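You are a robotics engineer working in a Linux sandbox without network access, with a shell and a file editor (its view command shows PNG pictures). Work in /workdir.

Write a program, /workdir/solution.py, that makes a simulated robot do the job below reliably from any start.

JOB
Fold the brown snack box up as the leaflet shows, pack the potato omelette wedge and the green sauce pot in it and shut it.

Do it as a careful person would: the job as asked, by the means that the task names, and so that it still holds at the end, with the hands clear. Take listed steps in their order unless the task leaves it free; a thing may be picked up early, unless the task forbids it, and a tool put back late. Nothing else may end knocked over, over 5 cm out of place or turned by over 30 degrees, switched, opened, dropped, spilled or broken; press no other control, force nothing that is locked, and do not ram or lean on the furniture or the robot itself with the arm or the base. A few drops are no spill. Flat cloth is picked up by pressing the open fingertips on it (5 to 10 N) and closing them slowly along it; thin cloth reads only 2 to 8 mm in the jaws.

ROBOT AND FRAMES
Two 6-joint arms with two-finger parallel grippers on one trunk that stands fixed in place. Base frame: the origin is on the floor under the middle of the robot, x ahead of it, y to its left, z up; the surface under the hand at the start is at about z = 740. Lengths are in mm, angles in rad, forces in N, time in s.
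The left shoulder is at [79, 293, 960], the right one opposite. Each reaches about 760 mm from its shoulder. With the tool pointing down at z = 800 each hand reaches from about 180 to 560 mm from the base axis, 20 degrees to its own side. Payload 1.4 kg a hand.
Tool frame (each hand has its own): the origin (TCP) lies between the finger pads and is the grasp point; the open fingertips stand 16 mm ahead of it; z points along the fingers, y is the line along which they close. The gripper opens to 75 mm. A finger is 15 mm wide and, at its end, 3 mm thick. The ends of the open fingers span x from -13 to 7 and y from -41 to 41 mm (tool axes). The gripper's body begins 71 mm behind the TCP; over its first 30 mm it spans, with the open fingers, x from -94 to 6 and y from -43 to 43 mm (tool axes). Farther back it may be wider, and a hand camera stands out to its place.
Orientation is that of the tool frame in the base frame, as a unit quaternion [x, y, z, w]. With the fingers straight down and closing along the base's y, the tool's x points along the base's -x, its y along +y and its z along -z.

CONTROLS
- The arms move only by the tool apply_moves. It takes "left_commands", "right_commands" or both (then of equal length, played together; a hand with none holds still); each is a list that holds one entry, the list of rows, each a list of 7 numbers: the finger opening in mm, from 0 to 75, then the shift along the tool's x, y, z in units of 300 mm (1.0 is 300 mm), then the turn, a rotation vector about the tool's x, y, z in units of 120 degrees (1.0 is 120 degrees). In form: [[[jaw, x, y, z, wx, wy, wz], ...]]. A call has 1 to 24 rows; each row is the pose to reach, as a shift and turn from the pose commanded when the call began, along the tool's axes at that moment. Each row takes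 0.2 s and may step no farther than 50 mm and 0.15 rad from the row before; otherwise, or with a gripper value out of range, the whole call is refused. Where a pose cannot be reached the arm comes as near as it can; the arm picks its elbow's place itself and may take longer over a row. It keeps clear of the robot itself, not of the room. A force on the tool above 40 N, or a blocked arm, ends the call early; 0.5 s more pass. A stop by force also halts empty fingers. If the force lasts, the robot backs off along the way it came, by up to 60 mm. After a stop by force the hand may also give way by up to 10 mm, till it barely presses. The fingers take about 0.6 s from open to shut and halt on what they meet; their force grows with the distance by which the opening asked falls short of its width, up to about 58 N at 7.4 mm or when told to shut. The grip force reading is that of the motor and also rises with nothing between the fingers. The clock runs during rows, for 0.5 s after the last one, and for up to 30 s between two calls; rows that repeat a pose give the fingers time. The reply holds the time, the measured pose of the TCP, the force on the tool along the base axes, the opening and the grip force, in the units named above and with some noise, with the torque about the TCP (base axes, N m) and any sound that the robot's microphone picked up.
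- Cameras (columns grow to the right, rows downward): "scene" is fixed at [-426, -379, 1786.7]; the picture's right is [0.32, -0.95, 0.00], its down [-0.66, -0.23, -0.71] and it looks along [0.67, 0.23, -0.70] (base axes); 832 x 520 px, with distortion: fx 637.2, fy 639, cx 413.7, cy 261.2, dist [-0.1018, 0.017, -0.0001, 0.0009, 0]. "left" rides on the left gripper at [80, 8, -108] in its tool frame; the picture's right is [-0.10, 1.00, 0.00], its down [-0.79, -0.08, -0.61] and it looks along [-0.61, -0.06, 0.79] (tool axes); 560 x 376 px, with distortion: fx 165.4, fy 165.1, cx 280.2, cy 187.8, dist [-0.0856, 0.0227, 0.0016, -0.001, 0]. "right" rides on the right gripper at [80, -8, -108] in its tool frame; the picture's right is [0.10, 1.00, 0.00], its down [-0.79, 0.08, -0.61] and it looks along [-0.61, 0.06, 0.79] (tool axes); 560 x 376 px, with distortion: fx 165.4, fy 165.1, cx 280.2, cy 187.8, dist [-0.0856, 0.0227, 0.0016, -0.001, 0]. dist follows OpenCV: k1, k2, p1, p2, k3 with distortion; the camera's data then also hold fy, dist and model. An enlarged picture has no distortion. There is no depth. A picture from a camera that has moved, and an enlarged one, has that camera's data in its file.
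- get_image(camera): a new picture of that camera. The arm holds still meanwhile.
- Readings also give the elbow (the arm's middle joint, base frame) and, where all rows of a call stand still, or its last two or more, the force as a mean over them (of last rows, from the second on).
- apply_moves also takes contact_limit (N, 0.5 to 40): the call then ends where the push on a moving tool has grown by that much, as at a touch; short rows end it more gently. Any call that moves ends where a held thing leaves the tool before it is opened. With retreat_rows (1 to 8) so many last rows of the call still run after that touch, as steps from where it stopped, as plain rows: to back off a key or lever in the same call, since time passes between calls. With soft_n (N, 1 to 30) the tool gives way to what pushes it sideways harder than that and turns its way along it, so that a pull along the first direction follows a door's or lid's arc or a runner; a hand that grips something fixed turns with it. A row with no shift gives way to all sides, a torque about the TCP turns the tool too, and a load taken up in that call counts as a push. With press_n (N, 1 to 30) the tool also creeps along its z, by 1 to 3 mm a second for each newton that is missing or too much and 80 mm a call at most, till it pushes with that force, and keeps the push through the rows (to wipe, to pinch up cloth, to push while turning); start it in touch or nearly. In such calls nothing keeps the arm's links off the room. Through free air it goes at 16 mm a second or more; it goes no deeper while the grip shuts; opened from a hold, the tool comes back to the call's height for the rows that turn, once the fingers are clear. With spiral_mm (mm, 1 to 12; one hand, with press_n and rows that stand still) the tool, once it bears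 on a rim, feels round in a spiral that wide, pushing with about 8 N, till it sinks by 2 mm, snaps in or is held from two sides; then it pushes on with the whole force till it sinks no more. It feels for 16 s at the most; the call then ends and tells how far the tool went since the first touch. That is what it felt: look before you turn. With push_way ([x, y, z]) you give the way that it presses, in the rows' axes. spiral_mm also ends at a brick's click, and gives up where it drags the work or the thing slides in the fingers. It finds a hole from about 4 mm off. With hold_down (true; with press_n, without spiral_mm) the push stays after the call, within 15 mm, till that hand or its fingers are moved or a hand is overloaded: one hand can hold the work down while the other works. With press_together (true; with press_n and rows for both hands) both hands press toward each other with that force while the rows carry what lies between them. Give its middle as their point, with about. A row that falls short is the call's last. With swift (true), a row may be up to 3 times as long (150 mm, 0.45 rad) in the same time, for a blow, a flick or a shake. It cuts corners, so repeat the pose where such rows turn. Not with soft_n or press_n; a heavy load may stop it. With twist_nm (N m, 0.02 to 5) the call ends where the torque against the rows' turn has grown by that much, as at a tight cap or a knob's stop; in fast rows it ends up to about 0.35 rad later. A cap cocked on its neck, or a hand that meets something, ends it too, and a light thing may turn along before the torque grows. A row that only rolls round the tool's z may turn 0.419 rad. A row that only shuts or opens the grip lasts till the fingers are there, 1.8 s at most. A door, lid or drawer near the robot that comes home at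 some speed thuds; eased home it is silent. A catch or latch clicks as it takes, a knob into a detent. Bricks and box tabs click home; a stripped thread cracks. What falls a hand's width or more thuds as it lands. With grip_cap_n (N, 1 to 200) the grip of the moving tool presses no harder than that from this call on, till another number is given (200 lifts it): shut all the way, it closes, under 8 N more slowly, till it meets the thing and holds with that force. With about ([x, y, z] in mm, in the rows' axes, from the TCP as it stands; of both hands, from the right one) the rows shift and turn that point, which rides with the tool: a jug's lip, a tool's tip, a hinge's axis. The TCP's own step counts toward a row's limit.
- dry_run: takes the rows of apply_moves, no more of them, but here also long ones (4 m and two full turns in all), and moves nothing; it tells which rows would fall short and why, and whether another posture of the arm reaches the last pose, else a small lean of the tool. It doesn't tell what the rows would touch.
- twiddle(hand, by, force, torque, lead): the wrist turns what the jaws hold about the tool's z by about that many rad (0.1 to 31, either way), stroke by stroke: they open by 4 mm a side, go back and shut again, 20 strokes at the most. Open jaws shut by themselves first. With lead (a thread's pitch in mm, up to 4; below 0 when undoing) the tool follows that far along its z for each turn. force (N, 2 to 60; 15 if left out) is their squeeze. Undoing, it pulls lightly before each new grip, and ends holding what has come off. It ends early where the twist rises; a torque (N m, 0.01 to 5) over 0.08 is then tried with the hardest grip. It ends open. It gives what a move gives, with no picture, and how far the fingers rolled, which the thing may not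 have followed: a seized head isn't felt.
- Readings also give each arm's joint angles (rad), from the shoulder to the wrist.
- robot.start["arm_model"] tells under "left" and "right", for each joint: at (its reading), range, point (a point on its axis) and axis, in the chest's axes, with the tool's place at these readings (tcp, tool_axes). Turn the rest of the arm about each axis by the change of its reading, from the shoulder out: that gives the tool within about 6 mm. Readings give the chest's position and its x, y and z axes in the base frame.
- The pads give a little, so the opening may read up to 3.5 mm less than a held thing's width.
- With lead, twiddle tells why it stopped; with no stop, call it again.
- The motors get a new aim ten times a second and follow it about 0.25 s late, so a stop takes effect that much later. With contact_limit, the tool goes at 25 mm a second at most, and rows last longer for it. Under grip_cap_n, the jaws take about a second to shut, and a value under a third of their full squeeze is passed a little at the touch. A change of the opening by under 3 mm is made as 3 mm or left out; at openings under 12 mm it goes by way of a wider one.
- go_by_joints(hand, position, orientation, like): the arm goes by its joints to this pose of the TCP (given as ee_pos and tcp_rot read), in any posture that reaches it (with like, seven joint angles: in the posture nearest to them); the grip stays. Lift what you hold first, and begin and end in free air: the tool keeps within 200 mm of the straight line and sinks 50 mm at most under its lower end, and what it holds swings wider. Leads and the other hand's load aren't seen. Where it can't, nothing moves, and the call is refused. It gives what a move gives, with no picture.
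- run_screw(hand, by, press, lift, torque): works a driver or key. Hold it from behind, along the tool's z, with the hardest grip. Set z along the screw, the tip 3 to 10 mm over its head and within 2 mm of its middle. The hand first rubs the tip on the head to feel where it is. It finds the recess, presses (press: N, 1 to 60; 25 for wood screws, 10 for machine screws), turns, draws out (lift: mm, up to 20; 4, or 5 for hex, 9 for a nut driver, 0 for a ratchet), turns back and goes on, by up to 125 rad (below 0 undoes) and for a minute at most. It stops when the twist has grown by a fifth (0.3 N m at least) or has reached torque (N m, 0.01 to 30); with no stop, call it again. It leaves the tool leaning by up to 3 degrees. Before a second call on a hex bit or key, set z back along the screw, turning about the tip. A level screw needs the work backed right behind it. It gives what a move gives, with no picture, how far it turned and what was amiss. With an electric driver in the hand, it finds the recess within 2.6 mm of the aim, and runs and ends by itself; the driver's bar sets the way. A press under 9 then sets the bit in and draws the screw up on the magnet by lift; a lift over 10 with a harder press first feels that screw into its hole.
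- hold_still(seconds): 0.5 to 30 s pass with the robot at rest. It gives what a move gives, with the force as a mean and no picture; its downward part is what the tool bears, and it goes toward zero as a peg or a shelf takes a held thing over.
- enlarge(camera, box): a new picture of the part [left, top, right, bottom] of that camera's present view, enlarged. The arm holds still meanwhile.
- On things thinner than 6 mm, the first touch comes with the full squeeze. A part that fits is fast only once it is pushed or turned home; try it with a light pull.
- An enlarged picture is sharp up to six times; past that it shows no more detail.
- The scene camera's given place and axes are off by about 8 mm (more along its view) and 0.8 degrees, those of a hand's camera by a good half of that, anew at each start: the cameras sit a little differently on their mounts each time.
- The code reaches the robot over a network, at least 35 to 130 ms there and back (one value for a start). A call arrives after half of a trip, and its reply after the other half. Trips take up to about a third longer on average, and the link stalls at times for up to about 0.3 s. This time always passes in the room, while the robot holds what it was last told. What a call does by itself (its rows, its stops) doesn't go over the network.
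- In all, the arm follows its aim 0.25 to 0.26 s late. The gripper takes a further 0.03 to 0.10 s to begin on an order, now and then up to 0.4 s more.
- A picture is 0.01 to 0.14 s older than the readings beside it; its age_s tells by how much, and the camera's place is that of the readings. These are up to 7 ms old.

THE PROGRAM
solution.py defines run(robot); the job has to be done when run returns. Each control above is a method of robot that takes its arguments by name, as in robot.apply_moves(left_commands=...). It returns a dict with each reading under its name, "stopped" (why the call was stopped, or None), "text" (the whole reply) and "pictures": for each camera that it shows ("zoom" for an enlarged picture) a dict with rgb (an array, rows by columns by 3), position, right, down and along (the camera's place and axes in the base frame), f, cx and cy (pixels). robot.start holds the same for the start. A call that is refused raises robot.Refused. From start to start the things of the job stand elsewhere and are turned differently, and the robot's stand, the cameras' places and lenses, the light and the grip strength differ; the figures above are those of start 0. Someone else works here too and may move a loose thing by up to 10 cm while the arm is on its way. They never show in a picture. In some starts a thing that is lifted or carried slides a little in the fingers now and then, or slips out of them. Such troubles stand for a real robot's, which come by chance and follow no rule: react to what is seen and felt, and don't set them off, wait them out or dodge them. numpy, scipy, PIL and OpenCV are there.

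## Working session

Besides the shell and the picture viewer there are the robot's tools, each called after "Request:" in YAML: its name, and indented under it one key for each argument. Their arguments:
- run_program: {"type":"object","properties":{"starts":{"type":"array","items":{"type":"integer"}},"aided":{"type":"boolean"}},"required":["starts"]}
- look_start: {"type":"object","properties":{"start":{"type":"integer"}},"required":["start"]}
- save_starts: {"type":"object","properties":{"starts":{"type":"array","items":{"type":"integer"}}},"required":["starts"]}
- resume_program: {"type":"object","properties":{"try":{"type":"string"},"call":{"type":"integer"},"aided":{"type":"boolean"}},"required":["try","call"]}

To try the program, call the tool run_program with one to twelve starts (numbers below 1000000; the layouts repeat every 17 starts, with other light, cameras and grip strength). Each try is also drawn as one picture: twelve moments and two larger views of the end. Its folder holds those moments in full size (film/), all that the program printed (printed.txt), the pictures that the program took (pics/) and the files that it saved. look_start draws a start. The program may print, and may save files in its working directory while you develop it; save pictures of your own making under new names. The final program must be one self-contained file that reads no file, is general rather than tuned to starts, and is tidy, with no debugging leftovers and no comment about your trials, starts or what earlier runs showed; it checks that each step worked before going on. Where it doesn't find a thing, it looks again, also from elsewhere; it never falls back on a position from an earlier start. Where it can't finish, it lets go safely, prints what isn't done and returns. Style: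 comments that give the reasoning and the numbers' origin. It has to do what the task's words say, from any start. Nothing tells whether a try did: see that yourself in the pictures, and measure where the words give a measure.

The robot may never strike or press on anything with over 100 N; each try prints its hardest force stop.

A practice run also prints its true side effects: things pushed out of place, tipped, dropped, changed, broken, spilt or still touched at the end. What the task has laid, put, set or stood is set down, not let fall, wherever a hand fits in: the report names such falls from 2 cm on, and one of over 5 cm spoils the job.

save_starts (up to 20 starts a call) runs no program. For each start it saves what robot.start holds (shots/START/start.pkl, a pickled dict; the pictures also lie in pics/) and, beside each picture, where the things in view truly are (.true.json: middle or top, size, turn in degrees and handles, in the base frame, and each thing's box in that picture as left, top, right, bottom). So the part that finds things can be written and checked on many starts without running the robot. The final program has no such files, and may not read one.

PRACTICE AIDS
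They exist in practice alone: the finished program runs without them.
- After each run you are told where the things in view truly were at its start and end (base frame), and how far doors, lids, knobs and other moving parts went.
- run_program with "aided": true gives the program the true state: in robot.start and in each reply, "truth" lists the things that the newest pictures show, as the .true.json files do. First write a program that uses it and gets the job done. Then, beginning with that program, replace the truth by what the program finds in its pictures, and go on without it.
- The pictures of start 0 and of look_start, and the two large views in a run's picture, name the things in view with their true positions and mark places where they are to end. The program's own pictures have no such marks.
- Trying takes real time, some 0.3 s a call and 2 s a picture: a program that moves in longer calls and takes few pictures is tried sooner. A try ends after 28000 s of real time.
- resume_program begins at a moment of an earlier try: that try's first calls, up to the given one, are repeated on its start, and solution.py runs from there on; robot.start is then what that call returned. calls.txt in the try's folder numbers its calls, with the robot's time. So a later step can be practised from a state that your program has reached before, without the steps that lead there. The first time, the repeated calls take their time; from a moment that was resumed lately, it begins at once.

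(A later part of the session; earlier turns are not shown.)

```bash
cd /workdir; cat dev/vis.py; echo -----; cat dev/aid.py; echo ----; cat dev/mont.py; cat dev/cal.py; cat dev/core.py | head -130
```

```text
from base import *
CARD=1.6
def _sym(*half): return [(x,y) for x,y in half]+[(-x,y) for x,y in half[::-1]]
def _side(s):
    wall=[(s*81,-59.6),(s*142.6,-59.6),(s*142.6,59.6),(s*81,59.6)]
    ear=[(s*82.5,59.6),(s*141.2,59.6),(s*141.2,99.5),(s*131.5,118.8),(s*82.5,118.8)]
    return wall[::s],ear[::s]
# name: parent, point on the crease, direction away from the crease, outline (anticlockwise)
PANELS={
 'floor':(None,None,None,_sym((81,-62),(81,62))),
 'wall+':('floor',(81,0),(1,0),_side(1)[0]), 'wall-':('floor',(-81,0),(-1,0),_side(-1)[0]),
 'ear+':('wall+',(0,59.6),(0,1),_side(1)[1]), 'ear-':('wall-',(0,59.6),(0,1),_side(-1)[1]),
 'front':('floor',(0,62),(0,1),_sym((82,62),(82,124))),
 'top':('front',(0,124),(0,1),_sym((78.7,124),(78.7,129))),
 'inner':('top',(0,129),(0,1),_sym((78.5,129),(75.5,188.2))),
 'back':('floor',(0,-62),(0,-1),_sym((80.6,-124),(80.6,-62))),
 'lid':('back',(0,-124),(0,-1),_sym((77.2,-241),(77.2,-124))),
 'flap':('lid',(0,-241),(0,-1),_sym((61.4,-294.6),(73.1,-241))),
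}
HINGES=[n for n in PANELS if n!='floor']
def frames(ang):
    M={'floor':np.eye(4)}
    for n in HINGES:
        par,p,d,_=PANELS[n]; p=np.array([*p,CARD/2]); R=rv(np.cross([*d,0],[0,0,1])*np.radians(ang.get(n,0)))
        M[n]=M[par]@pose(p-R@p,R)
    return M
def app(T,X): return np.asarray(X)@T[:3,:3].T+T[:3,3]
def _samples(gap=5):
    S=[]
    for k,(n,(par,p,d,poly)) in enumerate(PANELS.items()):
        P=np.array(poly,float)
        for a,b in zip(P,np.roll(P,-1,0)):
            L=np.linalg.norm(b-a); t=(b-a)/L; out=np.array([t[1],-t[0]])
            if L<12: continue
            for s in np.linspace(3,L-3,int(L/gap)):
                x=a+t*s
                if n=='inner' and out[1]>.9 and 24<abs(x[0])<65:
                    if not 30<abs(x[0])<59: continue
                    x=x+[0,2]
                hinge=-1
                for j,(m,(par2,p2,d2,_)) in enumerate(PANELS.items()):
                    if (m==n or par2==n) and p2 is not None and abs((x-p2)@d2)<.1: hinge=j
                S.append((k,hinge,*x,*t))
    return np.array(S)
SAMPLES=_samples(); NAMES=list(PANELS)
def hits(M,eye,X):
    """distance along eye->X (1 at X) to each panel, inf where missed; box frame"""
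    out=np.full((len(PANELS),len(X)),np.inf)
    for k,n in enumerate(NAMES):
        I=inv(M[n]); e=app(I,eye); d=app(I,X)-e
        s=(CARD/2-e[2])/np.where(abs(d[:,2])<1e-9,1e-9,d[:,2]); q=e[:2]+s[:,None]*d[:,:2]
        P=np.array(PANELS[n][3],float); E=np.roll(P,-1,0)-P
        inside=((E[:,0]*(q[:,None,1]-P[:,1])-E[:,1]*(q[:,None,0]-P[:,0]))>=0).all(1)&(s>0)
        out[k,inside]=s[inside]
    return out
class View:
    def __init__(s,p):
        s.rgb=p['rgb']; U,_,V=np.linalg.svd(np.array([p['right'],p['down'],p['along']]).T)
        s.T=pose(p['position'],U@V); s.f=np.array([p['f'],p.get('fy',p['f'])]); s.c=np.array([p['cx'],p['cy']])-.5
        s.dist=p.get('dist',np.zeros(5)); s.h,s.w=s.rgb.shape[:2]
        g=np.log(cv2.GaussianBlur(s.rgb.astype('f4'),(0,0),.7)+8)
        s.feat=np.dstack([2*g[...,1]-g[...,0]-g[...,2],g[...,0]-g[...,1],g[...,1]])
    def pix(s,c):
        z=np.maximum(c[...,2],1e-3); x=np.clip(c[...,0]/z,-2.6,2.6); y=np.clip(c[...,1]/z,-2.6,2.6)
        k1,k2,p1,p2,k3=s.dist; r=x*x+y*y; d=1+r*(k1+r*(k2+r*k3))
        return np.stack([x*d+2*p1*x*y+p2*(r+2*x*x),y*d+p1*(r+2*y*y)+2*p2*x*y],-1)*s.f+s.c
    def ray(s,uv):
        K=np.array([[s.f[0],0,s.c[0]],[0,s.f[1],s.c[1]],[0,0,1]])
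        p=cv2.undistortPointsIter(np.array(uv,float).reshape(-1,1,2),K,np.array(s.dist,float),None,None,(3,30,1e-6))[:,0]
        return np.c_[p,np.ones(len(p))]
    def inside(s,uv,m=2): return (uv[...,0]>m)&(uv[...,1]>m)&(uv[...,0]<s.w-1-m)&(uv[...,1]<s.h-1-m)
    def read(s,uv,img=None):
        return cv2.remap(s.feat if img is None else img,uv[...,0].astype('f4'),uv[...,1].astype('f4'),cv2.INTER_LINEAR,borderMode=cv2.BORDER_REPLICATE)
    def top(s,T,xs,ys,z=0):
        """features on a grid of the plane z of the frame T (given in camera axes)"""
        X=np.stack([*np.meshgrid(xs,ys),np.full((len(ys),len(xs)),z)],-1); c=app(T,X); uv=s.pix(c)
        return s.read(uv),s.inside(uv)&(c[...,2]>10)
def draw(v,C,ang={},scale=2,extra=None):
    im=cv2.resize(v.rgb,None,fx=scale,fy=scale); M=frames(ang); k=SAMPLES[:,0].astype(int)
    X=np.c_[SAMPLES[:,2:4],np.full(len(k),CARD/2)]; X=np.array([app(M[NAMES[i]],x) for i,x in zip(k,X)])
    vis=hits(M,inv(C)[:3,3],X).min(0)>.98; c=app(C,X)
    for u in v.pix(c)[vis&(c[:,2]>10)]: cv2.circle(im,tuple(int(round(a)) for a in (u+.5)*scale-.5),1,(255,0,0),-1)
    if extra is not None:
        for u in extra: cv2.circle(im,tuple(int(round(a)) for a in (u+.5)*scale-.5),1,(0,0,255),-1)
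    return im[...,::-1]
KS=SAMPLES[:,0].astype(int)
def small(d): return pose(d[:3],rv(d[3:]))
def place(M,k,X):
    A=np.array([M[n] for n in NAMES])[k]; return np.einsum('nij,nj->ni',A[:,:3,:3],X)+A[:,:3,3]
def outline(v,C,ang):
    """the edge points that this camera should see: panel, flat place, pixel, outward normal, card behind?"""
    M=frames(ang); eye=inv(C)[:3,3]; A=np.array([M[n] for n in NAMES])[KS]
    X=np.c_[SAMPLES[:,2:4],np.full(len(KS),CARD/2)]; P=place(M,KS,X)
    t=np.einsum('nij,nj->ni',A[:,:3,:2],SAMPLES[:,4:6]); nz=A[:,:3,2]; out=np.cross(t,nz)
    look=P-eye; dist=np.linalg.norm(look,axis=1); look/=dist[:,None]
    side=np.cross(t,look); side/=np.linalg.norm(side,axis=1)[:,None]+1e-9; side*=np.sign((side*out).sum(1))[:,None]
    X[:,2]+=np.sign((side*nz).sum(1))*CARD/2
    c=app(C,place(M,KS,X)); uv=v.pix(c); d=v.pix(c+t@C[:3,:3].T)-uv
    n=np.c_[d[:,1],-d[:,0]]; n/=np.linalg.norm(n,axis=1)[:,None]+1e-9
    n*=np.sign(((v.pix(c+side@C[:3,:3].T)-uv)*n).sum(1))[:,None]
    px=dist/v.f[0]
    near=hits(M,eye,P-out*.5); near[KS,np.arange(len(KS))]=np.inf
    beyond=hits(M,eye,P+side*np.maximum(2.5,3*px)[:,None]).min(0)
    fold=np.array([0]+[abs(ang.get(h,0)) for h in HINGES]+[99])[SAMPLES[:,1].astype(int)]
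    ok=(c[:,2]>15)&v.inside(uv,4)&(near.min(0)>1-2.5/dist)&(abs((side*out).sum(1))>.12)&(fold>25)
    return dict(k=KS[ok],X=X[ok],uv=uv[ok],n=n[ok],behind=(beyond[ok]-1)*dist[ok],px=px[ok],hinge=SAMPLES[ok,1]>=0)
def measure(v,E,R):
    s=np.arange(-R-4,R+5.); t=E['n'][:,::-1]*[1,-1]
    uv=E['uv'][:,None]+s[None,:,None]*E['n'][:,None]
    F=sum(v.read(uv+a*t[:,None]) for a in(-2,-1,0,1,2))/5
    inn=(F[:,0:-8]+F[:,1:-7]+F[:,2:-6])/3; out=(F[:,6:-2]+F[:,7:-1]+F[:,8:])/3
    dY=inn[...,0]-out[...,0]
    ok=(dY>.045)&(out[...,2]>inn[...,2]-.9)&(inn[...,2]>4.0)&(inn[...,0]<v.Y+.15)&(inn[...,0]>v.Y-.09)&v.inside(uv[:,4:-4],2)
    sc=np.where(ok,np.minimum(dY,.25),0)*(1-.4*(s[4:-4]/R)**2); j=sc.argmax(1); i=np.arange(len(j))
    d=(inn-out)[i,j]*[1,2,0]
    W=F[i[:,None],j[:,None]+np.arange(9)]; p=(W*d[:,None]).sum(-1); p=(p-p[:,7:].mean(1,keepdims=True))/(p[:,:2].mean(1,keepdims=True)-p[:,7:].mean(1,keepdims=True)+1e-9)
    off=s[4:-4][j]+np.clip(p[:,1:8],-.2,1.2).sum(1)-3.5
    return off,(sc[i,j]>0)&np.isinf(E['behind'])
def fit_cam(v,C,ang={},Rs=(22,14,8,4,3),sig=(12,.06)):
    C0=C; d=np.zeros(6); M=frames(ang); W0=np.diag([sig[0]**-2]*3+[sig[1]**-2]*3)
    X=np.array([[x,y,CARD] for x in np.linspace(-70,70,9) for y in np.linspace(-250,170,22)]); c=app(C,X); uv=v.pix(c); f=v.read(uv[None])[0][v.inside(uv)&(c[:,2]>10)]
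    v.Y=np.median(f[f[:,2]>4.3,0])
    for R in Rs:
        C=small(d)@C0; E=outline(v,C,ang); off,ok=measure(v,E,R)
        P=place(M,E['k'][ok],E['X'][ok]); n=E['n'][ok]; z=E['uv'][ok]+off[ok,None]*n
        f=lambda d:((v.pix(app(small(d)@C0,P))-z)*n).sum(1)
        for it in range(4):
            r=f(d); J=np.array([(f(d+e)-r)/e.sum() for e in np.diag([.1]*3+[5e-4]*3)]).T
            w=1/(1+(r/(R/2/1.6**it+.2))**2)**2
            H=J.T@(J*w[:,None])+W0; d=d-np.linalg.solve(H,J.T@(w*r)+W0@d)
    r=f(d); return small(d)@C0,dict(n=int((abs(r)<1).sum()),tot=int(np.isinf(E['behind']).sum()),rms=float(np.sqrt(np.mean(r[abs(r)<1]**2))),H=H,z=z,P=P,nrm=n,r=r)
-----
def truth(o): return {t['name'].replace('brown snack box ','').replace('brown snack ',''):t for t in o.get('truth',[])}
SHORT={'right ear':'ear-','left ear':'ear+','right side wall':'wall-','left side wall':'wall+','front wall':'front','wall top':'top','inner wall':'inner','back wall':'back','lid':'lid','lid flap':'flap'}
def tang(o): return {SHORT[n]:t['now'] for n,t in truth(o).items() if n in SHORT and 'now' in t}
def angs(o):
    b=truth(o).get('box',{})
    return ' '.join(f"{n}={a:.0f}" for n,a in sorted(tang(o).items()) if abs(a)>.6 and(n in globals().get('ONLY',[n])))+' box %d %d %d %d t%d'%(*b.get('centre',[0]*3),b.get('yaw',0),b.get('tilt',0))
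def boxT(o):
    b=truth(o)['box']; return pose([*b['centre'][:2],740],rv([0,0,np.radians(b['yaw']-180)]))
def show(g,h,B,tag=''):
    a=g.arm[h]; T=inv(B)@a.true(); D=inv(B)@a.des
    print(f"t{g.o.get('time',0):.0f}",tag,h[0],'p',T[:3,3].round(),'err',(T[:3,3]-D[:3,3]).round(),'jaw',round(a.opening),'G',round(a.grip),'|',angs(g.o),*[l for l in g.o['text'].split('\n') if 'heard' in l])
def setup(robot):
    k=min(CAL,key=lambda s:np.linalg.norm(np.array(CAL[s]['start']['right_ee_pos'])-robot.start['right_ee_pos'])) if 'START' not in globals() else START
    g=Folder(robot,CAL[k]['start']); g.setup()
    for h,a in g.arm.items(): a.cal=np.array(CAL[k][h]); a.des=a.true()
    if 'START' in globals(): g.o=robot.get_image(camera='scene')
    see(g); return g
def see(g):
    T=truth(g.o); g.B=boxT(g.o); g.ang.update(tang(g.o))
    if 'box' in T:
        P=[(t['pivot'],n) for n,t in T.items() if n in('left side wall','right side wall','front wall','back wall')]
        Q={'left side wall':(81,0),'right side wall':(-81,0),'front wall':(0,62),'back wall':(0,-62)}
        if len(P)>2: g.B[:2,3]=np.mean([np.array(p[:2])-g.B[:2,:2]@Q[n] for p,n in P]+[g.B[:2,3]],0)
    for n,k,r in(('green sauce pot','pot',28),('potato omelette wedge','wedge',40)):
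        if n in T: g.things[k]=(np.array(T[n]['centre']),r)
    if 'leaflet' in T:
        t=T['leaflet']; L=pose([*t['centre'][:2],740],rv([0,0,rad(t['yaw'])]))
        if app(inv(L),g.B[:3,3])[1]>0: L=L@pose([0,0,0],rv([0,0,np.pi]))
        g.leaflet=L@pose([0,-96.5,0])
----
import sys, numpy as np, cv2
# usage: mont.py out cols width files...
out,cols,w=sys.argv[1],int(sys.argv[2]),int(sys.argv[3])
ims=[cv2.imread(f) for f in sys.argv[4:]]
ims=[cv2.resize(i,(w,int(i.shape[0]*w/i.shape[1])),interpolation=cv2.INTER_AREA) for i in ims]
h=max(i.shape[0] for i in ims)
ims=[np.pad(i,((0,h-i.shape[0]),(0,0),(0,0))) for i in ims]
for i,f in zip(ims,sys.argv[4:]): cv2.putText(i,f.split('/')[-1][:-4],(4,14),0,.45,(0,255,255),1)
while len(ims)%cols: ims.append(ims[0]*0)
cv2.imwrite(out,np.vstack([np.hstack(ims[r:r+cols]) for r in range(0,len(ims),cols)]))
CAL={8: {'start': {'stopped': None, 'time': 0.0, 'left_ee_pos': [333.0, 516.8, 952.5], 'left_tcp_rot': [-0.002, 1.0, 0.008, 0.002], 'left_ft_force': [-1.5, 0.2, -0.2], 'left_moment': [0.01, 0.0, 0.02], 'left_opening': 75.0, 'left_gripper_force': 0.2, 'left_joint angles': [-0.595, 0.428, 0.0, 1.414, 1.29, 1.581, -0.592], 'left_elbow': [167.0, 372.0, 1200.0], 'right_ee_pos': [308.5, -119.9, 951.9], 'right_tcp_rot': [-0.004, 1.0, 0.001, -0.005], 'right_ft_force': [-0.4, -0.8, -0.5], 'right_moment': [0.01, -0.01, 0.01], 'right_opening': 75.0, 'right_gripper_force': 0.0, 'right_joint angles': [0.55, 0.284, 0.0, 1.613, 1.251, 1.564, 0.543], 'right_elbow': [140.0, -251.0, 1213.1], 'chest position': [-0.0, 0.2, 960.1], 'chest axes': [[1.0, -0.0002, 0.0], [0.0002, 1.0, 0.0], [0.0, 0.0, 1.0]], 'pictures': {'scene': {'position': [266.2, 132.4, 1904.2], 'right': [-0.3817, -0.9243, 0.0], 'down': [-0.9033, 0.373, -0.2117], 'along': [0.1957,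 -0.0808, -0.9773], 'f': 516.4, 'cx': 413.7, 'cy': 261.2, 'fy': 517.9, 'dist': [-0.1018, 0.017, -0.0001, 0.0009, 0.0], 'model': 'radial', 'age_s': 0.093}, 'right': {'position': [230.2, -128.1, 1061.5], 'right': [-0.1038, 0.9946, 0.0033], 'down': [0.7929, 0.0807, 0.604], 'along': [0.6004, 0.0653, -0.797], 'f': 165.4, 'cx': 280.2, 'cy': 187.8, 'fy': 165.1, 'dist': [-0.0856, 0.0227, 0.0016, -0.001, 0.0], 'model': 'radial', 'age_s': 0.097}, 'left': {'position': [253.2, 522.6, 1060.3], 'right': [0.0942, 0.9955, 0.015], 'down': [0.7855, -0.0835, 0.6133], 'along': [0.6117, -0.0459, -0.7898], 'f': 165.4, 'cx': 280.2, 'cy': 187.8, 'fy': 165.1, 'dist': [-0.0856, 0.0227, 0.0016, -0.001, 0.0], 'model': 'radial', 'age_s': 0.114}}, 'arm_model': {'left': {'at': [-0.59533, 0.42673, 0.0, 1.41319, 1.29015, 1.58144, -0.59149], 'range': [[-2.58309, 3.01942], [-1.53589, 2.05949], [0.0, 0.0], [0.03491, 3.05433], [-1.53589, 1.53589], [0.03491, 3.10669], [-2.05949, 2.05949]], 'point': [[60.0, 300.0, -40.9], [76.6, 311.2, 0.0], [76.6, 311.2, 0.0], [167.1, 372.5, 240.3], [375.8, 513.9, 233.0], [409.2, 536.5, 159.4], [376.6, 514.9, 123.7]], 'axis': [[0.0, 0.0, -1.0], [-0.5608, 0.8279, 0.0], [0.0, 0.0, 0.0], [-0.5608, 0.8279, 0.0], [-0.5608, 0.8279, 0.0], [0.8279, 0.5608, 0.0113], [-0.0034, -0.0152, 0.9999]], 'slides': [False, False, False, False, False, False, False], 'tcp': [333.0, 516.7, -7.4], 'tool_axes': [[-1.0, -0.004, -0.0034], [-0.004, 0.9999, 0.0152], [0.0034, 0.0152, -0.9999]]}, 'right': {'at': [0.54995, 0.28431, 0.0, 1.61251, 1.25227, 1.56382, 0.54245], 'range': [[-2.58309, 3.01942], [-1.53589, 2.05949], [0.0, 0.0], [0.03491, 3.05433], [-1.53589, 1.53589], [0.03491, 3.10669], [-2.05949, 2.05949]], 'point': [[60.0, -300.0, -40.9], [77.0, -289.5, 0.0], [77.0, -289.5, 0.0], [140.2, -250.8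, 253.4], [354.4, -119.5, 231.8], [387.6, -99.2, 157.5], [353.6, -119.7, 122.5]], 'axis': [[0.0, 0.0, 1.0], [-0.5226, 0.8526, 0.0], [0.0, 0.0, 0.0], [-0.5226, 0.8526, 0.0], [-0.5226, 0.8526, 0.0], [-0.8526, -0.5226, 0.0074], [-0.01, 0.0021, -0.9999]], 'slides': [False, False, False, False, False, False, False], 'tcp': [308.3, -119.8, -8.1], 'tool_axes': [[-0.9999, -0.0074, 0.01], [-0.0073, 1.0, 0.0021], [-0.01, 0.0021, -0.9999]]}}}, 'yaw': -0.003528522976136273, 'left': [-0.0012, 0.011, -0.0069, 0.0162, 0.008, 0.0236, -3.9566, -0.9028, 0.593, 0.0065, 0.0035, 0.0036, 3.8342, -3.5457, -3.5978, 0.0023, -0.0056, 0.0], 'right': [0.006, 0.0008, 0.0006, -0.0579, 0.0044, 0.0031, 0.503, 0.8317, 8.5754, 0.0015, -0.0028, -0.0023, -9.2816, -1.5576, -1.3655, 0.0028, 0.0027, 0.0]}, 16: {'start': {'stopped': None, 'time': 0.0, 'left_ee_pos': [250.7, 477.7, 999.0], 'left_tcp_rot': [-0.003, 1.0, 0.006, 0.0], 'left_ft_force': [0.2, 0.3, 0.8], 'left_moment': [-0.01, 0.01, -0.02], 'left_opening': 74.9, 'left_gripper_force': 0.0, 'left_joint angles': [-0.644, 0.08, 0.0, 1.667, 1.388, 1.58, -0.639], 'left_elbow': [93.0, 324.9, 1223.1], 'right_ee_pos': [344.9, -504.0, 951.9], 'right_tcp_rot': [0.002, 1.0, -0.009, 0.002], 'right_ft_force': [0.0, 0.0, 0.1], 'right_moment': [-0.01, 0.0, 0.02], 'right_opening': 74.9, 'right_gripper_force': 0.0, 'right_joint angles': [-0.55, 0.438, 0.0, 1.4, 1.292, 1.583, -0.548], 'right_elbow': [172.1, -368.7, 1198.8], 'chest position': [-0.0, -0.0, 959.9], 'chest axes': [[1.0, 0.0, 0.0], [0.0, 1.0, 0.0], [0.0, 0.0, 1.0]], 'pictures': {'scene': {'position': [132.0, 141.5, 1835.1], 'right': [-0.5763, -0.8172, 0.0], 'down': [-0.7652, 0.5396, -0.3511], 'along': [0.287, -0.2024, -0.9363], 'f': 637.2, 'cx': 413.7, 'cy': 261.2, 'fy': 639.0, 'dist': [-0.1018, 0.017, -0.0001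, 0.0009, 0.0], 'model': 'radial', 'age_s': 0.092}, 'right': {'position': [264.3, -510.1, 1060.2], 'right': [-0.0929, 0.9955, -0.017], 'down': [0.7853, 0.0837, 0.6135], 'along': [0.6122, 0.0437, -0.7896], 'f': 165.4, 'cx': 280.2, 'cy': 187.8, 'fy': 165.1, 'dist': [-0.0856, 0.0227, 0.0016, -0.001, 0.0], 'model': 'radial', 'age_s': 0.121}, 'left': {'position': [170.7, 483.7, 1107.1], 'right': [0.0943, 0.9955, 0.012], 'down': [0.7874, -0.082, 0.6109], 'along': [0.6092, -0.0481, -0.7916], 'f': 165.4, 'cx': 280.2, 'cy': 187.8, 'fy': 165.1, 'dist': [-0.0856, 0.0227, 0.0016, -0.001, 0.0], 'model': 'radial', 'age_s': 0.091}}, 'arm_model': {'left': {'at': [-0.6435, 0.07976, 0.0, 1.66696, 1.38823, 1.5804, -0.63879], 'range': [[-2.58309, 3.01942], [-1.53589, 2.05949], [0.0, 0.0], [0.03491, 3.05433], [-1.53589, 1.53589], [0.03491, 3.10669], [-2.05949, 2.05949]], 'point': [[60.0, 300.0, -40.9], [76.0, 312.0, 0.0], [76.0, 312.0, 0.0], [92.9, 324.6, 263.2], [294.2, 475.6, 279.3], [326.2, 499.6, 205.6], [294.6, 476.4, 170.1]], 'axis': [[0.0, 0.0, -1.0], [-0.6, 0.8, 0.0], [0.0, 0.0, 0.0], [-0.6, 0.8, 0.0], [-0.6, 0.8, 0.0], [0.8, 0.6, 0.0067], [0.0004, -0.0116, 0.9999]], 'slides': [False, False, False, False, False, False, False], 'tcp': [250.6, 477.7, 39.1], 'tool_axes': [[-1.0, -0.0047, 0.0003], [-0.0047, 0.9999, 0.0116], [-0.0004, 0.0116, -0.9999]]}, 'right': {'at': [-0.55048, 0.4379, 0.0, 1.39958, 1.29207, 1.58371, -0.54716], 'range': [[-2.58309, 3.01942], [-1.53589, 2.05949], [0.0, 0.0], [0.03491, 3.05433], [-1.53589, 1.53589], [0.03491, 3.10669], [-2.05949, 2.05949]], 'point': [[60.0, -300.0, -40.9], [77.1, -310.4, 0.0], [77.1, -310.4, 0.0], [172.5, -369.0, 239.1], [387.4, -500.9, 232.4], [421.8, -522.0, 158.9], [388.2, -502.0, 123.1]], 'axis': [[0.0, 0.0, 1.0], [0.523, 0.8523, 0.0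], [0.0, 0.0, 0.0], [0.523, 0.8523, 0.0], [0.523, 0.8523, 0.0], [-0.8522, 0.523, -0.012], [0.0034, -0.0173, -0.9998]], 'slides': [False, False, False, False, False, False, False], 'tcp': [344.7, -504.1, -8.0], 'tool_axes': [[-1.0, 0.0033, -0.0035], [0.0033, 0.9998, -0.0173], [0.0034, -0.0173, -0.9998]]}}}, 'yaw': 0.004384133969986471, 'left': [-0.0045, 0.0033, 0.0022, 0.0061, -0.0015, -0.0259, 3.4079, -4.4466, -1.193, 0.0019, 0.0018, 0.0006, 4.092, -4.4151, -1.8271, 0.0035, -0.0003, 0.0], 'right': [0.0054, 0.0063, 0.0036, 0.0115, 0.012, -0.0555, 3.2045, 5.9437, -0.1801, -0.0043, 0.0027, -0.0001, 9.4104, 3.2747, -2.5643, -0.0004, -0.0018, 0.0]}, 4: {'start': {'stopped': None, 'time': 0.0, 'left_ee_pos': [324.2, 74.6, 952.5], 'left_tcp_rot': [0.003, 1.0, -0.005, 0.001], 'left_ft_force': [0.3, 0.0, -0.3], 'left_moment': [0.02, 0.02, 0.0], 'left_opening': 75.0, 'left_gripper_force': 0.1, 'left_joint angles': [0.628, 0.421, 0.0, 1.422, 1.292, 1.564, 0.623], 'left_elbow': [164.2, 225.0, 1201.1], 'right_ee_pos': [317.3, -234.6, 951.4], 'right_tcp_rot': [-0.001, 1.0, 0.004, 0.003], 'right_ft_force': [0.1, -0.3, -0.5], 'right_moment': [0.01, 0.02, 0.02], 'right_opening': 75.0, 'right_gripper_force': 0.0, 'right_joint angles': [0.211, 0.138, 0.0, 1.791, 1.206, 1.566, 0.209], 'right_elbow': [115.2, -288.0, 1220.9], 'chest position': [-0.1, -0.0, 960.0], 'chest axes': [[1.0, 0.0, 0.0], [0.0, 1.0, 0.0], [0.0, 0.0, 1.0]], 'pictures': {'scene': {'position': [420.5, 172.3, 1718.8], 'right': [-0.9998, -0.0184, 0.0], 'down': [-0.0177, 0.9585, -0.2846], 'along': [0.0052, -0.2846, -0.9586], 'f': 466.6, 'cx': 413.7, 'cy': 261.2, 'fy': 467.9, 'dist': [-0.1018, 0.017, -0.0001, 0.0009, 0.0], 'model': 'radial', 'age_s': 0.06}, 'right': {'position': [236.6, -242.8, 1059.5], 'right': [-0.0993, 0.995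, 0.0069], 'down': [0.783, 0.0739, 0.6176], 'along': [0.614, 0.0668, -0.7865], 'f': 165.4, 'cx': 280.2, 'cy': 187.8, 'fy': 165.1, 'dist': [-0.0856, 0.0227, 0.0016, -0.001, 0.0], 'model': 'radial', 'age_s': 0.018}, 'left': {'position': [244.1, 84.1, 1060.2], 'right': [0.1019, 0.9948, -0.01], 'down': [0.7855, -0.0743, 0.6144], 'along': [0.6105, -0.0705, -0.7889], 'f': 165.4, 'cx': 280.2, 'cy': 187.8, 'fy': 165.1, 'dist': [-0.0856, 0.0227, 0.0016, -0.001, 0.0], 'model': 'radial', 'age_s': 0.022}}, 'arm_model': {'left': {'at': [0.62832, 0.42132, 0.0, 1.42175, 1.29119, 1.56312, 0.62308], 'range': [[-2.58309, 3.01942], [-1.53589, 2.05949], [0.0, 0.0], [0.03491, 3.05433], [-1.53589, 1.53589], [0.03491, 3.10669], [-2.05949, 2.05949]], 'point': [[60.0, 300.0, -40.9], [76.2, 288.2, 0.0], [76.2, 288.2, 0.0], [163.5, 224.8, 240.9], [367.5, 76.6, 232.9], [399.9, 53.1, 159.2], [368.0, 75.9, 123.6]], 'axis': [[0.0, 0.0, -1.0], [0.5877, 0.8091, 0.0], [0.0, 0.0, 0.0], [0.5877, 0.8091, 0.0], [0.5877, 0.8091, 0.0], [0.809, -0.5877, 0.0075], [-0.0015, 0.0107, 0.9999]], 'slides': [False, False, False, False, False, False, False], 'tcp': [324.2, 74.8, -7.5], 'tool_axes': [[-1.0, 0.0051, -0.0016], [0.0051, 0.9999, -0.0106], [0.0015, -0.0107, -0.9999]]}, 'right': {'at': [0.21084, 0.13788, 0.0, 1.79018, 1.20672, 1.56504, 0.20979], 'range': [[-2.58309, 3.01942], [-1.53589, 2.05949], [0.0, 0.0], [0.03491, 3.05433], [-1.53589, 1.53589], [0.03491, 3.10669], [-2.05949, 2.05949]], 'point': [[60.0, -300.0, -40.9], [79.6, -295.8, 0.0], [79.6, -295.8, 0.0], [115.0, -288.2, 261.5], [360.0, -235.8, 232.0], [399.1, -227.4, 158.3], [360.7, -235.4, 122.7]], 'axis': [[0.0, 0.0, 1.0], [-0.2093, 0.9779, 0.0], [0.0, 0.0, 0.0], [-0.2093, 0.9779, 0.0], [-0.2093, 0.9779, 0.0], [-0.9778, -0.2093, -0.0069], [0.0056, 0.007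, -1.0]], 'slides': [False, False, False, False, False, False, False], 'tcp': [317.4, -234.6, -8.5], 'tool_axes': [[-1.0, -0.001, -0.0056], [-0.0011, 1.0, 0.007], [0.0056, 0.007, -1.0]]}}}, 'yaw': 0.006349601486627711, 'left': [0.0031, 0.0084, -0.003, -0.0285, 0.0078, -0.0013, -3.068, -0.1171, -4.0472, 0.0065, -0.0017, -0.0002, -3.0397, -3.7418, 0.2984, -0.0019, 0.0025, 0.0], 'right': [-0.0112, 0.0058, 0.0035, 0.0346, -0.0211, -0.0869, -1.6756, -0.4766, 3.5102, 0.0027, 0.0036, 0.0018, 12.5592, 2.8009, -3.1475, 0.0017, -0.0014, 0.0]}}
import math, pickle
import cv2
import numpy as np
np.set_printoptions(precision=1, suppress=True, linewidth=200)
HANDS=('left','right')
TABLE=740.
def unit(v):
    v=np.asarray(v,float); return v/np.linalg.norm(v)
def cross(a,b): return np.array([a[1]*b[2]-a[2]*b[1],a[2]*b[0]-a[0]*b[2],a[0]*b[1]-a[1]*b[0]],float)
def rv(v): return cv2.Rodrigues(np.array(v,float))[0]
def logR(R):
    w=np.array([R[2,1]-R[1,2],R[0,2]-R[2,0],R[1,0]-R[0,1]])/2; s=np.linalg.norm(w); c=(np.trace(R)-1)/2
    if s<1e-4 and c<0: return cv2.Rodrigues(R)[0][:,0]
    return w*(math.atan2(s,c)/s if s>1e-9 else 1)
def pose(p,R=np.eye(3)):
    T=np.eye(4); T[:3,:3]=R; T[:3,3]=p; return T
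def inv(T): return pose(-T[:3,:3].T@T[:3,3],T[:3,:3].T)
def app(T,X): return np.asarray(X,float)@T[:3,:3].T+T[:3,3]
def small(d): return pose(d[:3],rv(d[3:]))
def about(p,w):
    R=rv(w); return pose(p-R@np.asarray(p,float),R)
def square(R):
    U,_,V=np.linalg.svd(np.array(R,float)); return U@V
def axes(z,x):
    z=unit(z); x=np.asarray(x,float); x=unit(x-z*(x@z)); return np.c_[x,cross(z,x),z]
def between(A,B,t): return pose(A[:3,3]+(B[:3,3]-A[:3,3])*t,A[:3,:3]@rv(logR(A[:3,:3].T@B[:3,:3])*t))
def gap(A,B): return np.linalg.norm(A[:3,3]-B[:3,3]),np.linalg.norm(logR(A[:3,:3].T@B[:3,:3]))
def quat(q):
    q=unit(q); s=np.linalg.norm(q[:3]); return rv(q[:3]/max(s,1e-9)*2*math.atan2(s,q[3]))
rad=math.radians
def sind(a): return math.sin(rad(a))
def cosd(a): return math.cos(rad(a))
J6=[0,1,3,4,5,6]
KQ=np.array([80,80,80,10,10,10.]); DQ=np.array([5,11,11,7,4,5.])/1000
FLEX=np.array([0,.52,.42,6,1.1,0])/1000; PLAY=np.array([2.6,.74,.15,.43,1,1])/1000; SAG=np.array([0,2.2,0,2.8,3.8,0])/1000
TIPZ=16.
class Arm:
    """poses are those of the fingertips' middle: tool axes, 16 mm ahead of the TCP"""
    def __init__(s,name,start):
        s.name=name; m=start['arm_model'][name]; up=np.array([0,0,960.])
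        s.q0=np.array(m['at'])[J6]; s.P0=np.array(m['point'])[J6]+up; s.A0=np.array([unit(m['axis'][i]) for i in J6])
        s.lo,s.hi=np.array(m['range'])[J6].T; s.T0=pose(m['tcp']+up,square(m['tool_axes']).T)@pose([0,0,TIPZ])
        s.cal=np.zeros(18); s.way=np.zeros(6); s.read(start)
        p=start['pictures'][name]; s.mount=inv(s.Tr)@pose(p['position'],square([p['right'],p['down'],p['along']]).T)
        s.cmd=s.Tr; s.qd=s.q.copy(); s.des=s.true(); s.jaw=s.opening; s.F=np.zeros(3); s.trim=np.zeros(6); s.synced=False
    def read(s,o):
        n=s.name; s.q=np.array(o[n+'_joint angles'])[J6]; s.Tr=pose(o[n+'_ee_pos'],quat(o[n+'_tcp_rot']))@pose([0,0,TIPZ]); s.opening=o[n+'_opening']; s.force=np.array(o[n+'_ft_force']); s.grip=o[n+'_gripper_force']
    def fk(s,q):
        R=np.eye(3); t=np.zeros(3); P=np.empty((6,3)); A=np.empty((6,3))
        for i in range(6):
            p=s.P0[i]; P[i]=R@p+t; A[i]=R@s.A0[i]; R=R@rv(s.A0[i]*(q[i]-s.q0[i])); t=P[i]-R@p
        return pose(t,R)@s.T0,P,A
    def weight(s,T,P,A):
        at=np.array([(P[1]+P[2])/2,(P[2]+P[3])/2,(P[3]+P[4])/2,P[5],app(T,[-35,0,-106])]); kg=np.array([1.47,.98,.47,.35,.6]); g=np.zeros(6)
        for i in range(1,6):
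            r=kg[i-1:]@(at[i-1:]-P[i]); g[i]=.00981*(r[0]*A[i,1]-r[1]*A[i,0])
        return g
    def stand(s): return pose(s.cal[12:15])@about(s.P0[0],s.cal[15:18]+[0,-.015,0])
    def real(s,q,way):
        g=s.weight(*s.fk(q)); T,P,A=s.fk(q+s.cal[:6]+FLEX*g+SAG*np.tanh(g/.15)-PLAY*way)
        T[:3,3]-=1.7*unit(P[2]-P[1])+1.6*unit(P[3]-P[2])
        B=s.stand()
        return B@T,app(B,P),A@B[:3,:3].T
    def true(s): return s.real(s.q,s.way)[0]@inv(s.fk(s.q)[0])@s.Tr
    def ik(s,T,q,n=20):
        for _ in range(n):
            F,P,A=s.real(q,s.way); e=np.r_[T[:3,3]-F[:3,3],200*logR(T[:3,:3]@F[:3,:3].T)]
            if np.linalg.norm(e)<.03: break
            J=np.c_[np.cross(A,F[:3,3]-P),200*A].T; d=np.linalg.solve(J.T@J+25*np.eye(6),J.T@e)
            q=np.clip(q+d*min(1,.5/(abs(d).max()+1e-9)),s.lo,s.hi)
        return q,np.linalg.norm(e)
    def lever(s,q):
        T,P,A=s.fk(q); return np.cross(A,T[:3,3]-P)/1000
class Rig:
    def __init__(s,robot,start=None):
        s.r=robot; s.o=robot.start; s.arm={h:Arm(h,start or robot.start) for h in HANDS}
        if start:
            for a in s.arm.values(): a.read(s.o); a.cmd=a.Tr; a.qd=a.q.copy(); a.jaw=a.opening
    def go(s,paths,step=20,turn=.1,hold=1,**kw):
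        """paths: hand -> list of pose or (pose, jaw) or (pose, jaw, force)"""
        paths={h:[w if isinstance(w,tuple) else (w,) for w in p] for h,p in paths.items()}
        rows={h:[] for h in paths}
        for ws in zip(*paths.values()):
            k=1
            for h,w in zip(paths,ws):
                d,t=gap(s.arm[h].des,w[0]); k=max(k,math.ceil(d/step-.01),math.ceil(t/turn-.01))
            for h,w in zip(paths,ws):
                a=s.arm[h]; jaw=a.jaw if len(w)<2 or w[1] is None else w[1]; F=np.array(w[2] if len(w)>2 else (0,0,0),float)
                for j in range(1,k+1):
                    q,e=a.ik(between(a.des,w[0],j/k),a.qd)
                    if e>25: raise RuntimeError(f'UNREACH {h} {w[0][:3,3]} {round(e)} {q.round(2).tolist()}')
                    a.way=np.clip(a.way+(q-a.qd)/.002,-1,1); a.qd=q
                    rows[h].append((a.fk(q+a.trim+a.way*DQ+a.lever(q)@(a.F+(F-a.F)*j/k)/KQ)[0],a.jaw+(jaw-a.jaw)*j/k))
                a.des,a.jaw,a.F=w[0],jaw,F
        return s.play(rows,hold,**kw)
    def play(s,rows,hold=0,**kw):
        out={h:[] for h in rows}; last={h:s.arm[h].cmd for h in rows}; back=pose([0,0,-TIPZ])
        for ws in zip(*rows.values()):
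            k=1
            for h,(T,jaw) in zip(rows,ws):
                d,t=gap(last[h]@back,T@back); k=max(k,math.ceil(d/46),math.ceil(t/.14))
            for h,(T,jaw) in zip(rows,ws):
                out[h]+=[(between(last[h],T,(j+1)/k),jaw) for j in range(k)]; last[h]=T
        for h in out: out[h]+=[out[h][-1]]*hold
        n=len(out[h]); size=math.ceil(n/math.ceil(n/24))
        for i in range(0,n,size):
            args={}
            for h in out:
                a=s.arm[h]; D=[(inv(a.cmd@back)@T@back,jaw) for T,jaw in out[h][i:i+size]]
                args[h+'_commands']=[[[float(np.clip(jaw,0,75)),*map(float,d[:3,3]/300),*map(float,logR(d[:3,:3])/rad(120))] for d,jaw in D]]
                a.cmd=out[h][i:i+size][-1][0]
            s.o=s.r.apply_moves(**args,**kw)
            for a in s.arm.values(): a.read(s.o)
            if s.o['stopped'] or 'out of reach' in s.o['text']:
                print('STOP',s.o['stopped'],[l for l in s.o['text'].split('\n') if 'out of reach' in l])
                for h in out: a=s.arm[h]; a.cmd=a.Tr; a.qd=a.q.copy(); a.des=a.true(); a.F=np.zeros(3); a.synced=False
                return False
        return True
    def sync(s,h):
        """rows are relative to the commanded pose, which is not reported; go_by_joints sets it to a known one"""
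        a=s.arm[h]; T=a.cmd@pose([0,0,-TIPZ]); w=logR(T[:3,:3]); t=np.linalg.norm(w)
        try: s.o=s.r.go_by_joints(hand=h,position=T[:3,3].tolist(),orientation=[*(w/t*math.sin(t/2)).tolist(),math.cos(t/2)],like=np.insert(a.q,2,0).tolist())
        except s.r.Refused as e: print('REFUSED',e); return
        for b in s.arm.values(): b.read(s.o)
        a.synced=True
```

```bash
cd /workdir; grep -n "def grid" -A6 dev/plan.py; cat > src/show40.py <<'E'
import pickle,cv2,numpy as np,sys
rows=[]
for s in sys.argv[1:]:
    st,T,D=pickle.load(open(f'../runs/040_start{s}/data.pkl','rb'))
    ims=[cv2.resize(cv2.imdecode(d[6]['rgb'],1)[...,::-1],(330,222),interpolation=cv2.INTER_AREA) for d in D if d[0] in('home','far','mid')]
    rows.append(np.hstack(ims))
cv2.imwrite('../pics/m.png',np.vstack(rows))
E
cd src; python show40.py 0 1 2 7 12 14; python - <<'E'
import pickle
st,T,D=pickle.load(open(f'../runs/040_start0/data.pkl','rb'))
print({k:v for k,v in T.items() if k in('box','leaflet','green sauce pot','potato omelette wedge','lid')}); print(T.keys()); print({k:v for k,v in D[1][6].items() if k!='rgb'})
E
```

```text
58:def grid(leans=(0,15,28,40,50),turns=12,rolls=12):
59-    """tool orientations: lean from straight down, its direction, and the roll"""
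60-    return np.array([rv(rad(l)*np.array([math.sin(b),-math.cos(b),0]))@axes(-UP,[math.cos(r),math.sin(r),0]) for l in leans for b in np.arange(turns if l else 1)*2*np.pi/turns for r in np.arange(rolls)*2*np.pi/rolls])
61-def poses(P,R):
62-    P=np.asarray(P,float); T=np.zeros(np.broadcast_shapes(P.shape[:-1],R.shape[:-2])+(4,4)); T[...,:3,:3]=R; T[...,:3,3]=P; T[...,3,3]=1; return T
63-BIG=np.flatnonzero((RADII>5)|(np.arange(len(RADII))<6))
64-BULK=RADII.copy(); BULK[len(HAND)-8:len(HAND)-5]=62; BULK[len(HAND):len(HAND)+4]=48,48,68,40
{'box': {'name': 'brown snack box', 'centre': [408.0, -17.0, 741.0], 'size': [162.0, 124.0, 2.0], 'yaw': 139.0, 'tilt': 0, 'foot_top_z': [740.0, 742.0]}, 'potato omelette wedge': {'name': 'potato omelette wedge', 'centre': [696.0, 27.0, 752.0], 'size': [75.0, 49.0, 24.0], 'yaw': -152.0, 'tilt': 0, 'foot_top_z': [740.0, 764.0]}, 'green sauce pot': {'name': 'green sauce pot', 'centre': [537.0, 131.0, 754.0], 'size': [54.0, 54.0, 25.0], 'yaw': 98.0, 'tilt': 4, 'foot_top_z': [739.0, 769.0]}, 'lid': {'name': 'brown snack box lid', 'centre': [288.0, -156.0, 741.0], 'moves': 'turns', 'axis': [-0.76, 0.65, 0.0], 'pivot': [327.0, -111.0, 741.0], 'now': 0.0, 'shut_open': [90.0, 0.0]}, 'leaflet': {'name': 'leaflet', 'centre': [520.0, -425.0, 873.0], 'size': [420.0, 193.0, 265.0], 'yaw': -129.0, 'tilt': 0, 'foot_top_z': [740.0, 1005.0]}}
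dict_keys(['box', 'potato omelette wedge', 'inside', 'green sauce pot', 'right ear', 'right side wall', 'lid', 'back wall', 'wall top', 'front wall', 'inner wall', 'lid flap', 'left side wall', 'left ear', 'leaflet'])
{'position': array([ 201. ,  309.1, 1155.2]), 'right': array([0.0902, 0.9954, 0.031 ]), 'down': array([ 0.6065, -0.0796,  0.791 ]), 'along': array([ 0.7899, -0.0526, -0.6109]), 'f': 496.8, 'cx': 280.1, 'cy': 181.3, 'age_s': 0.021}
```

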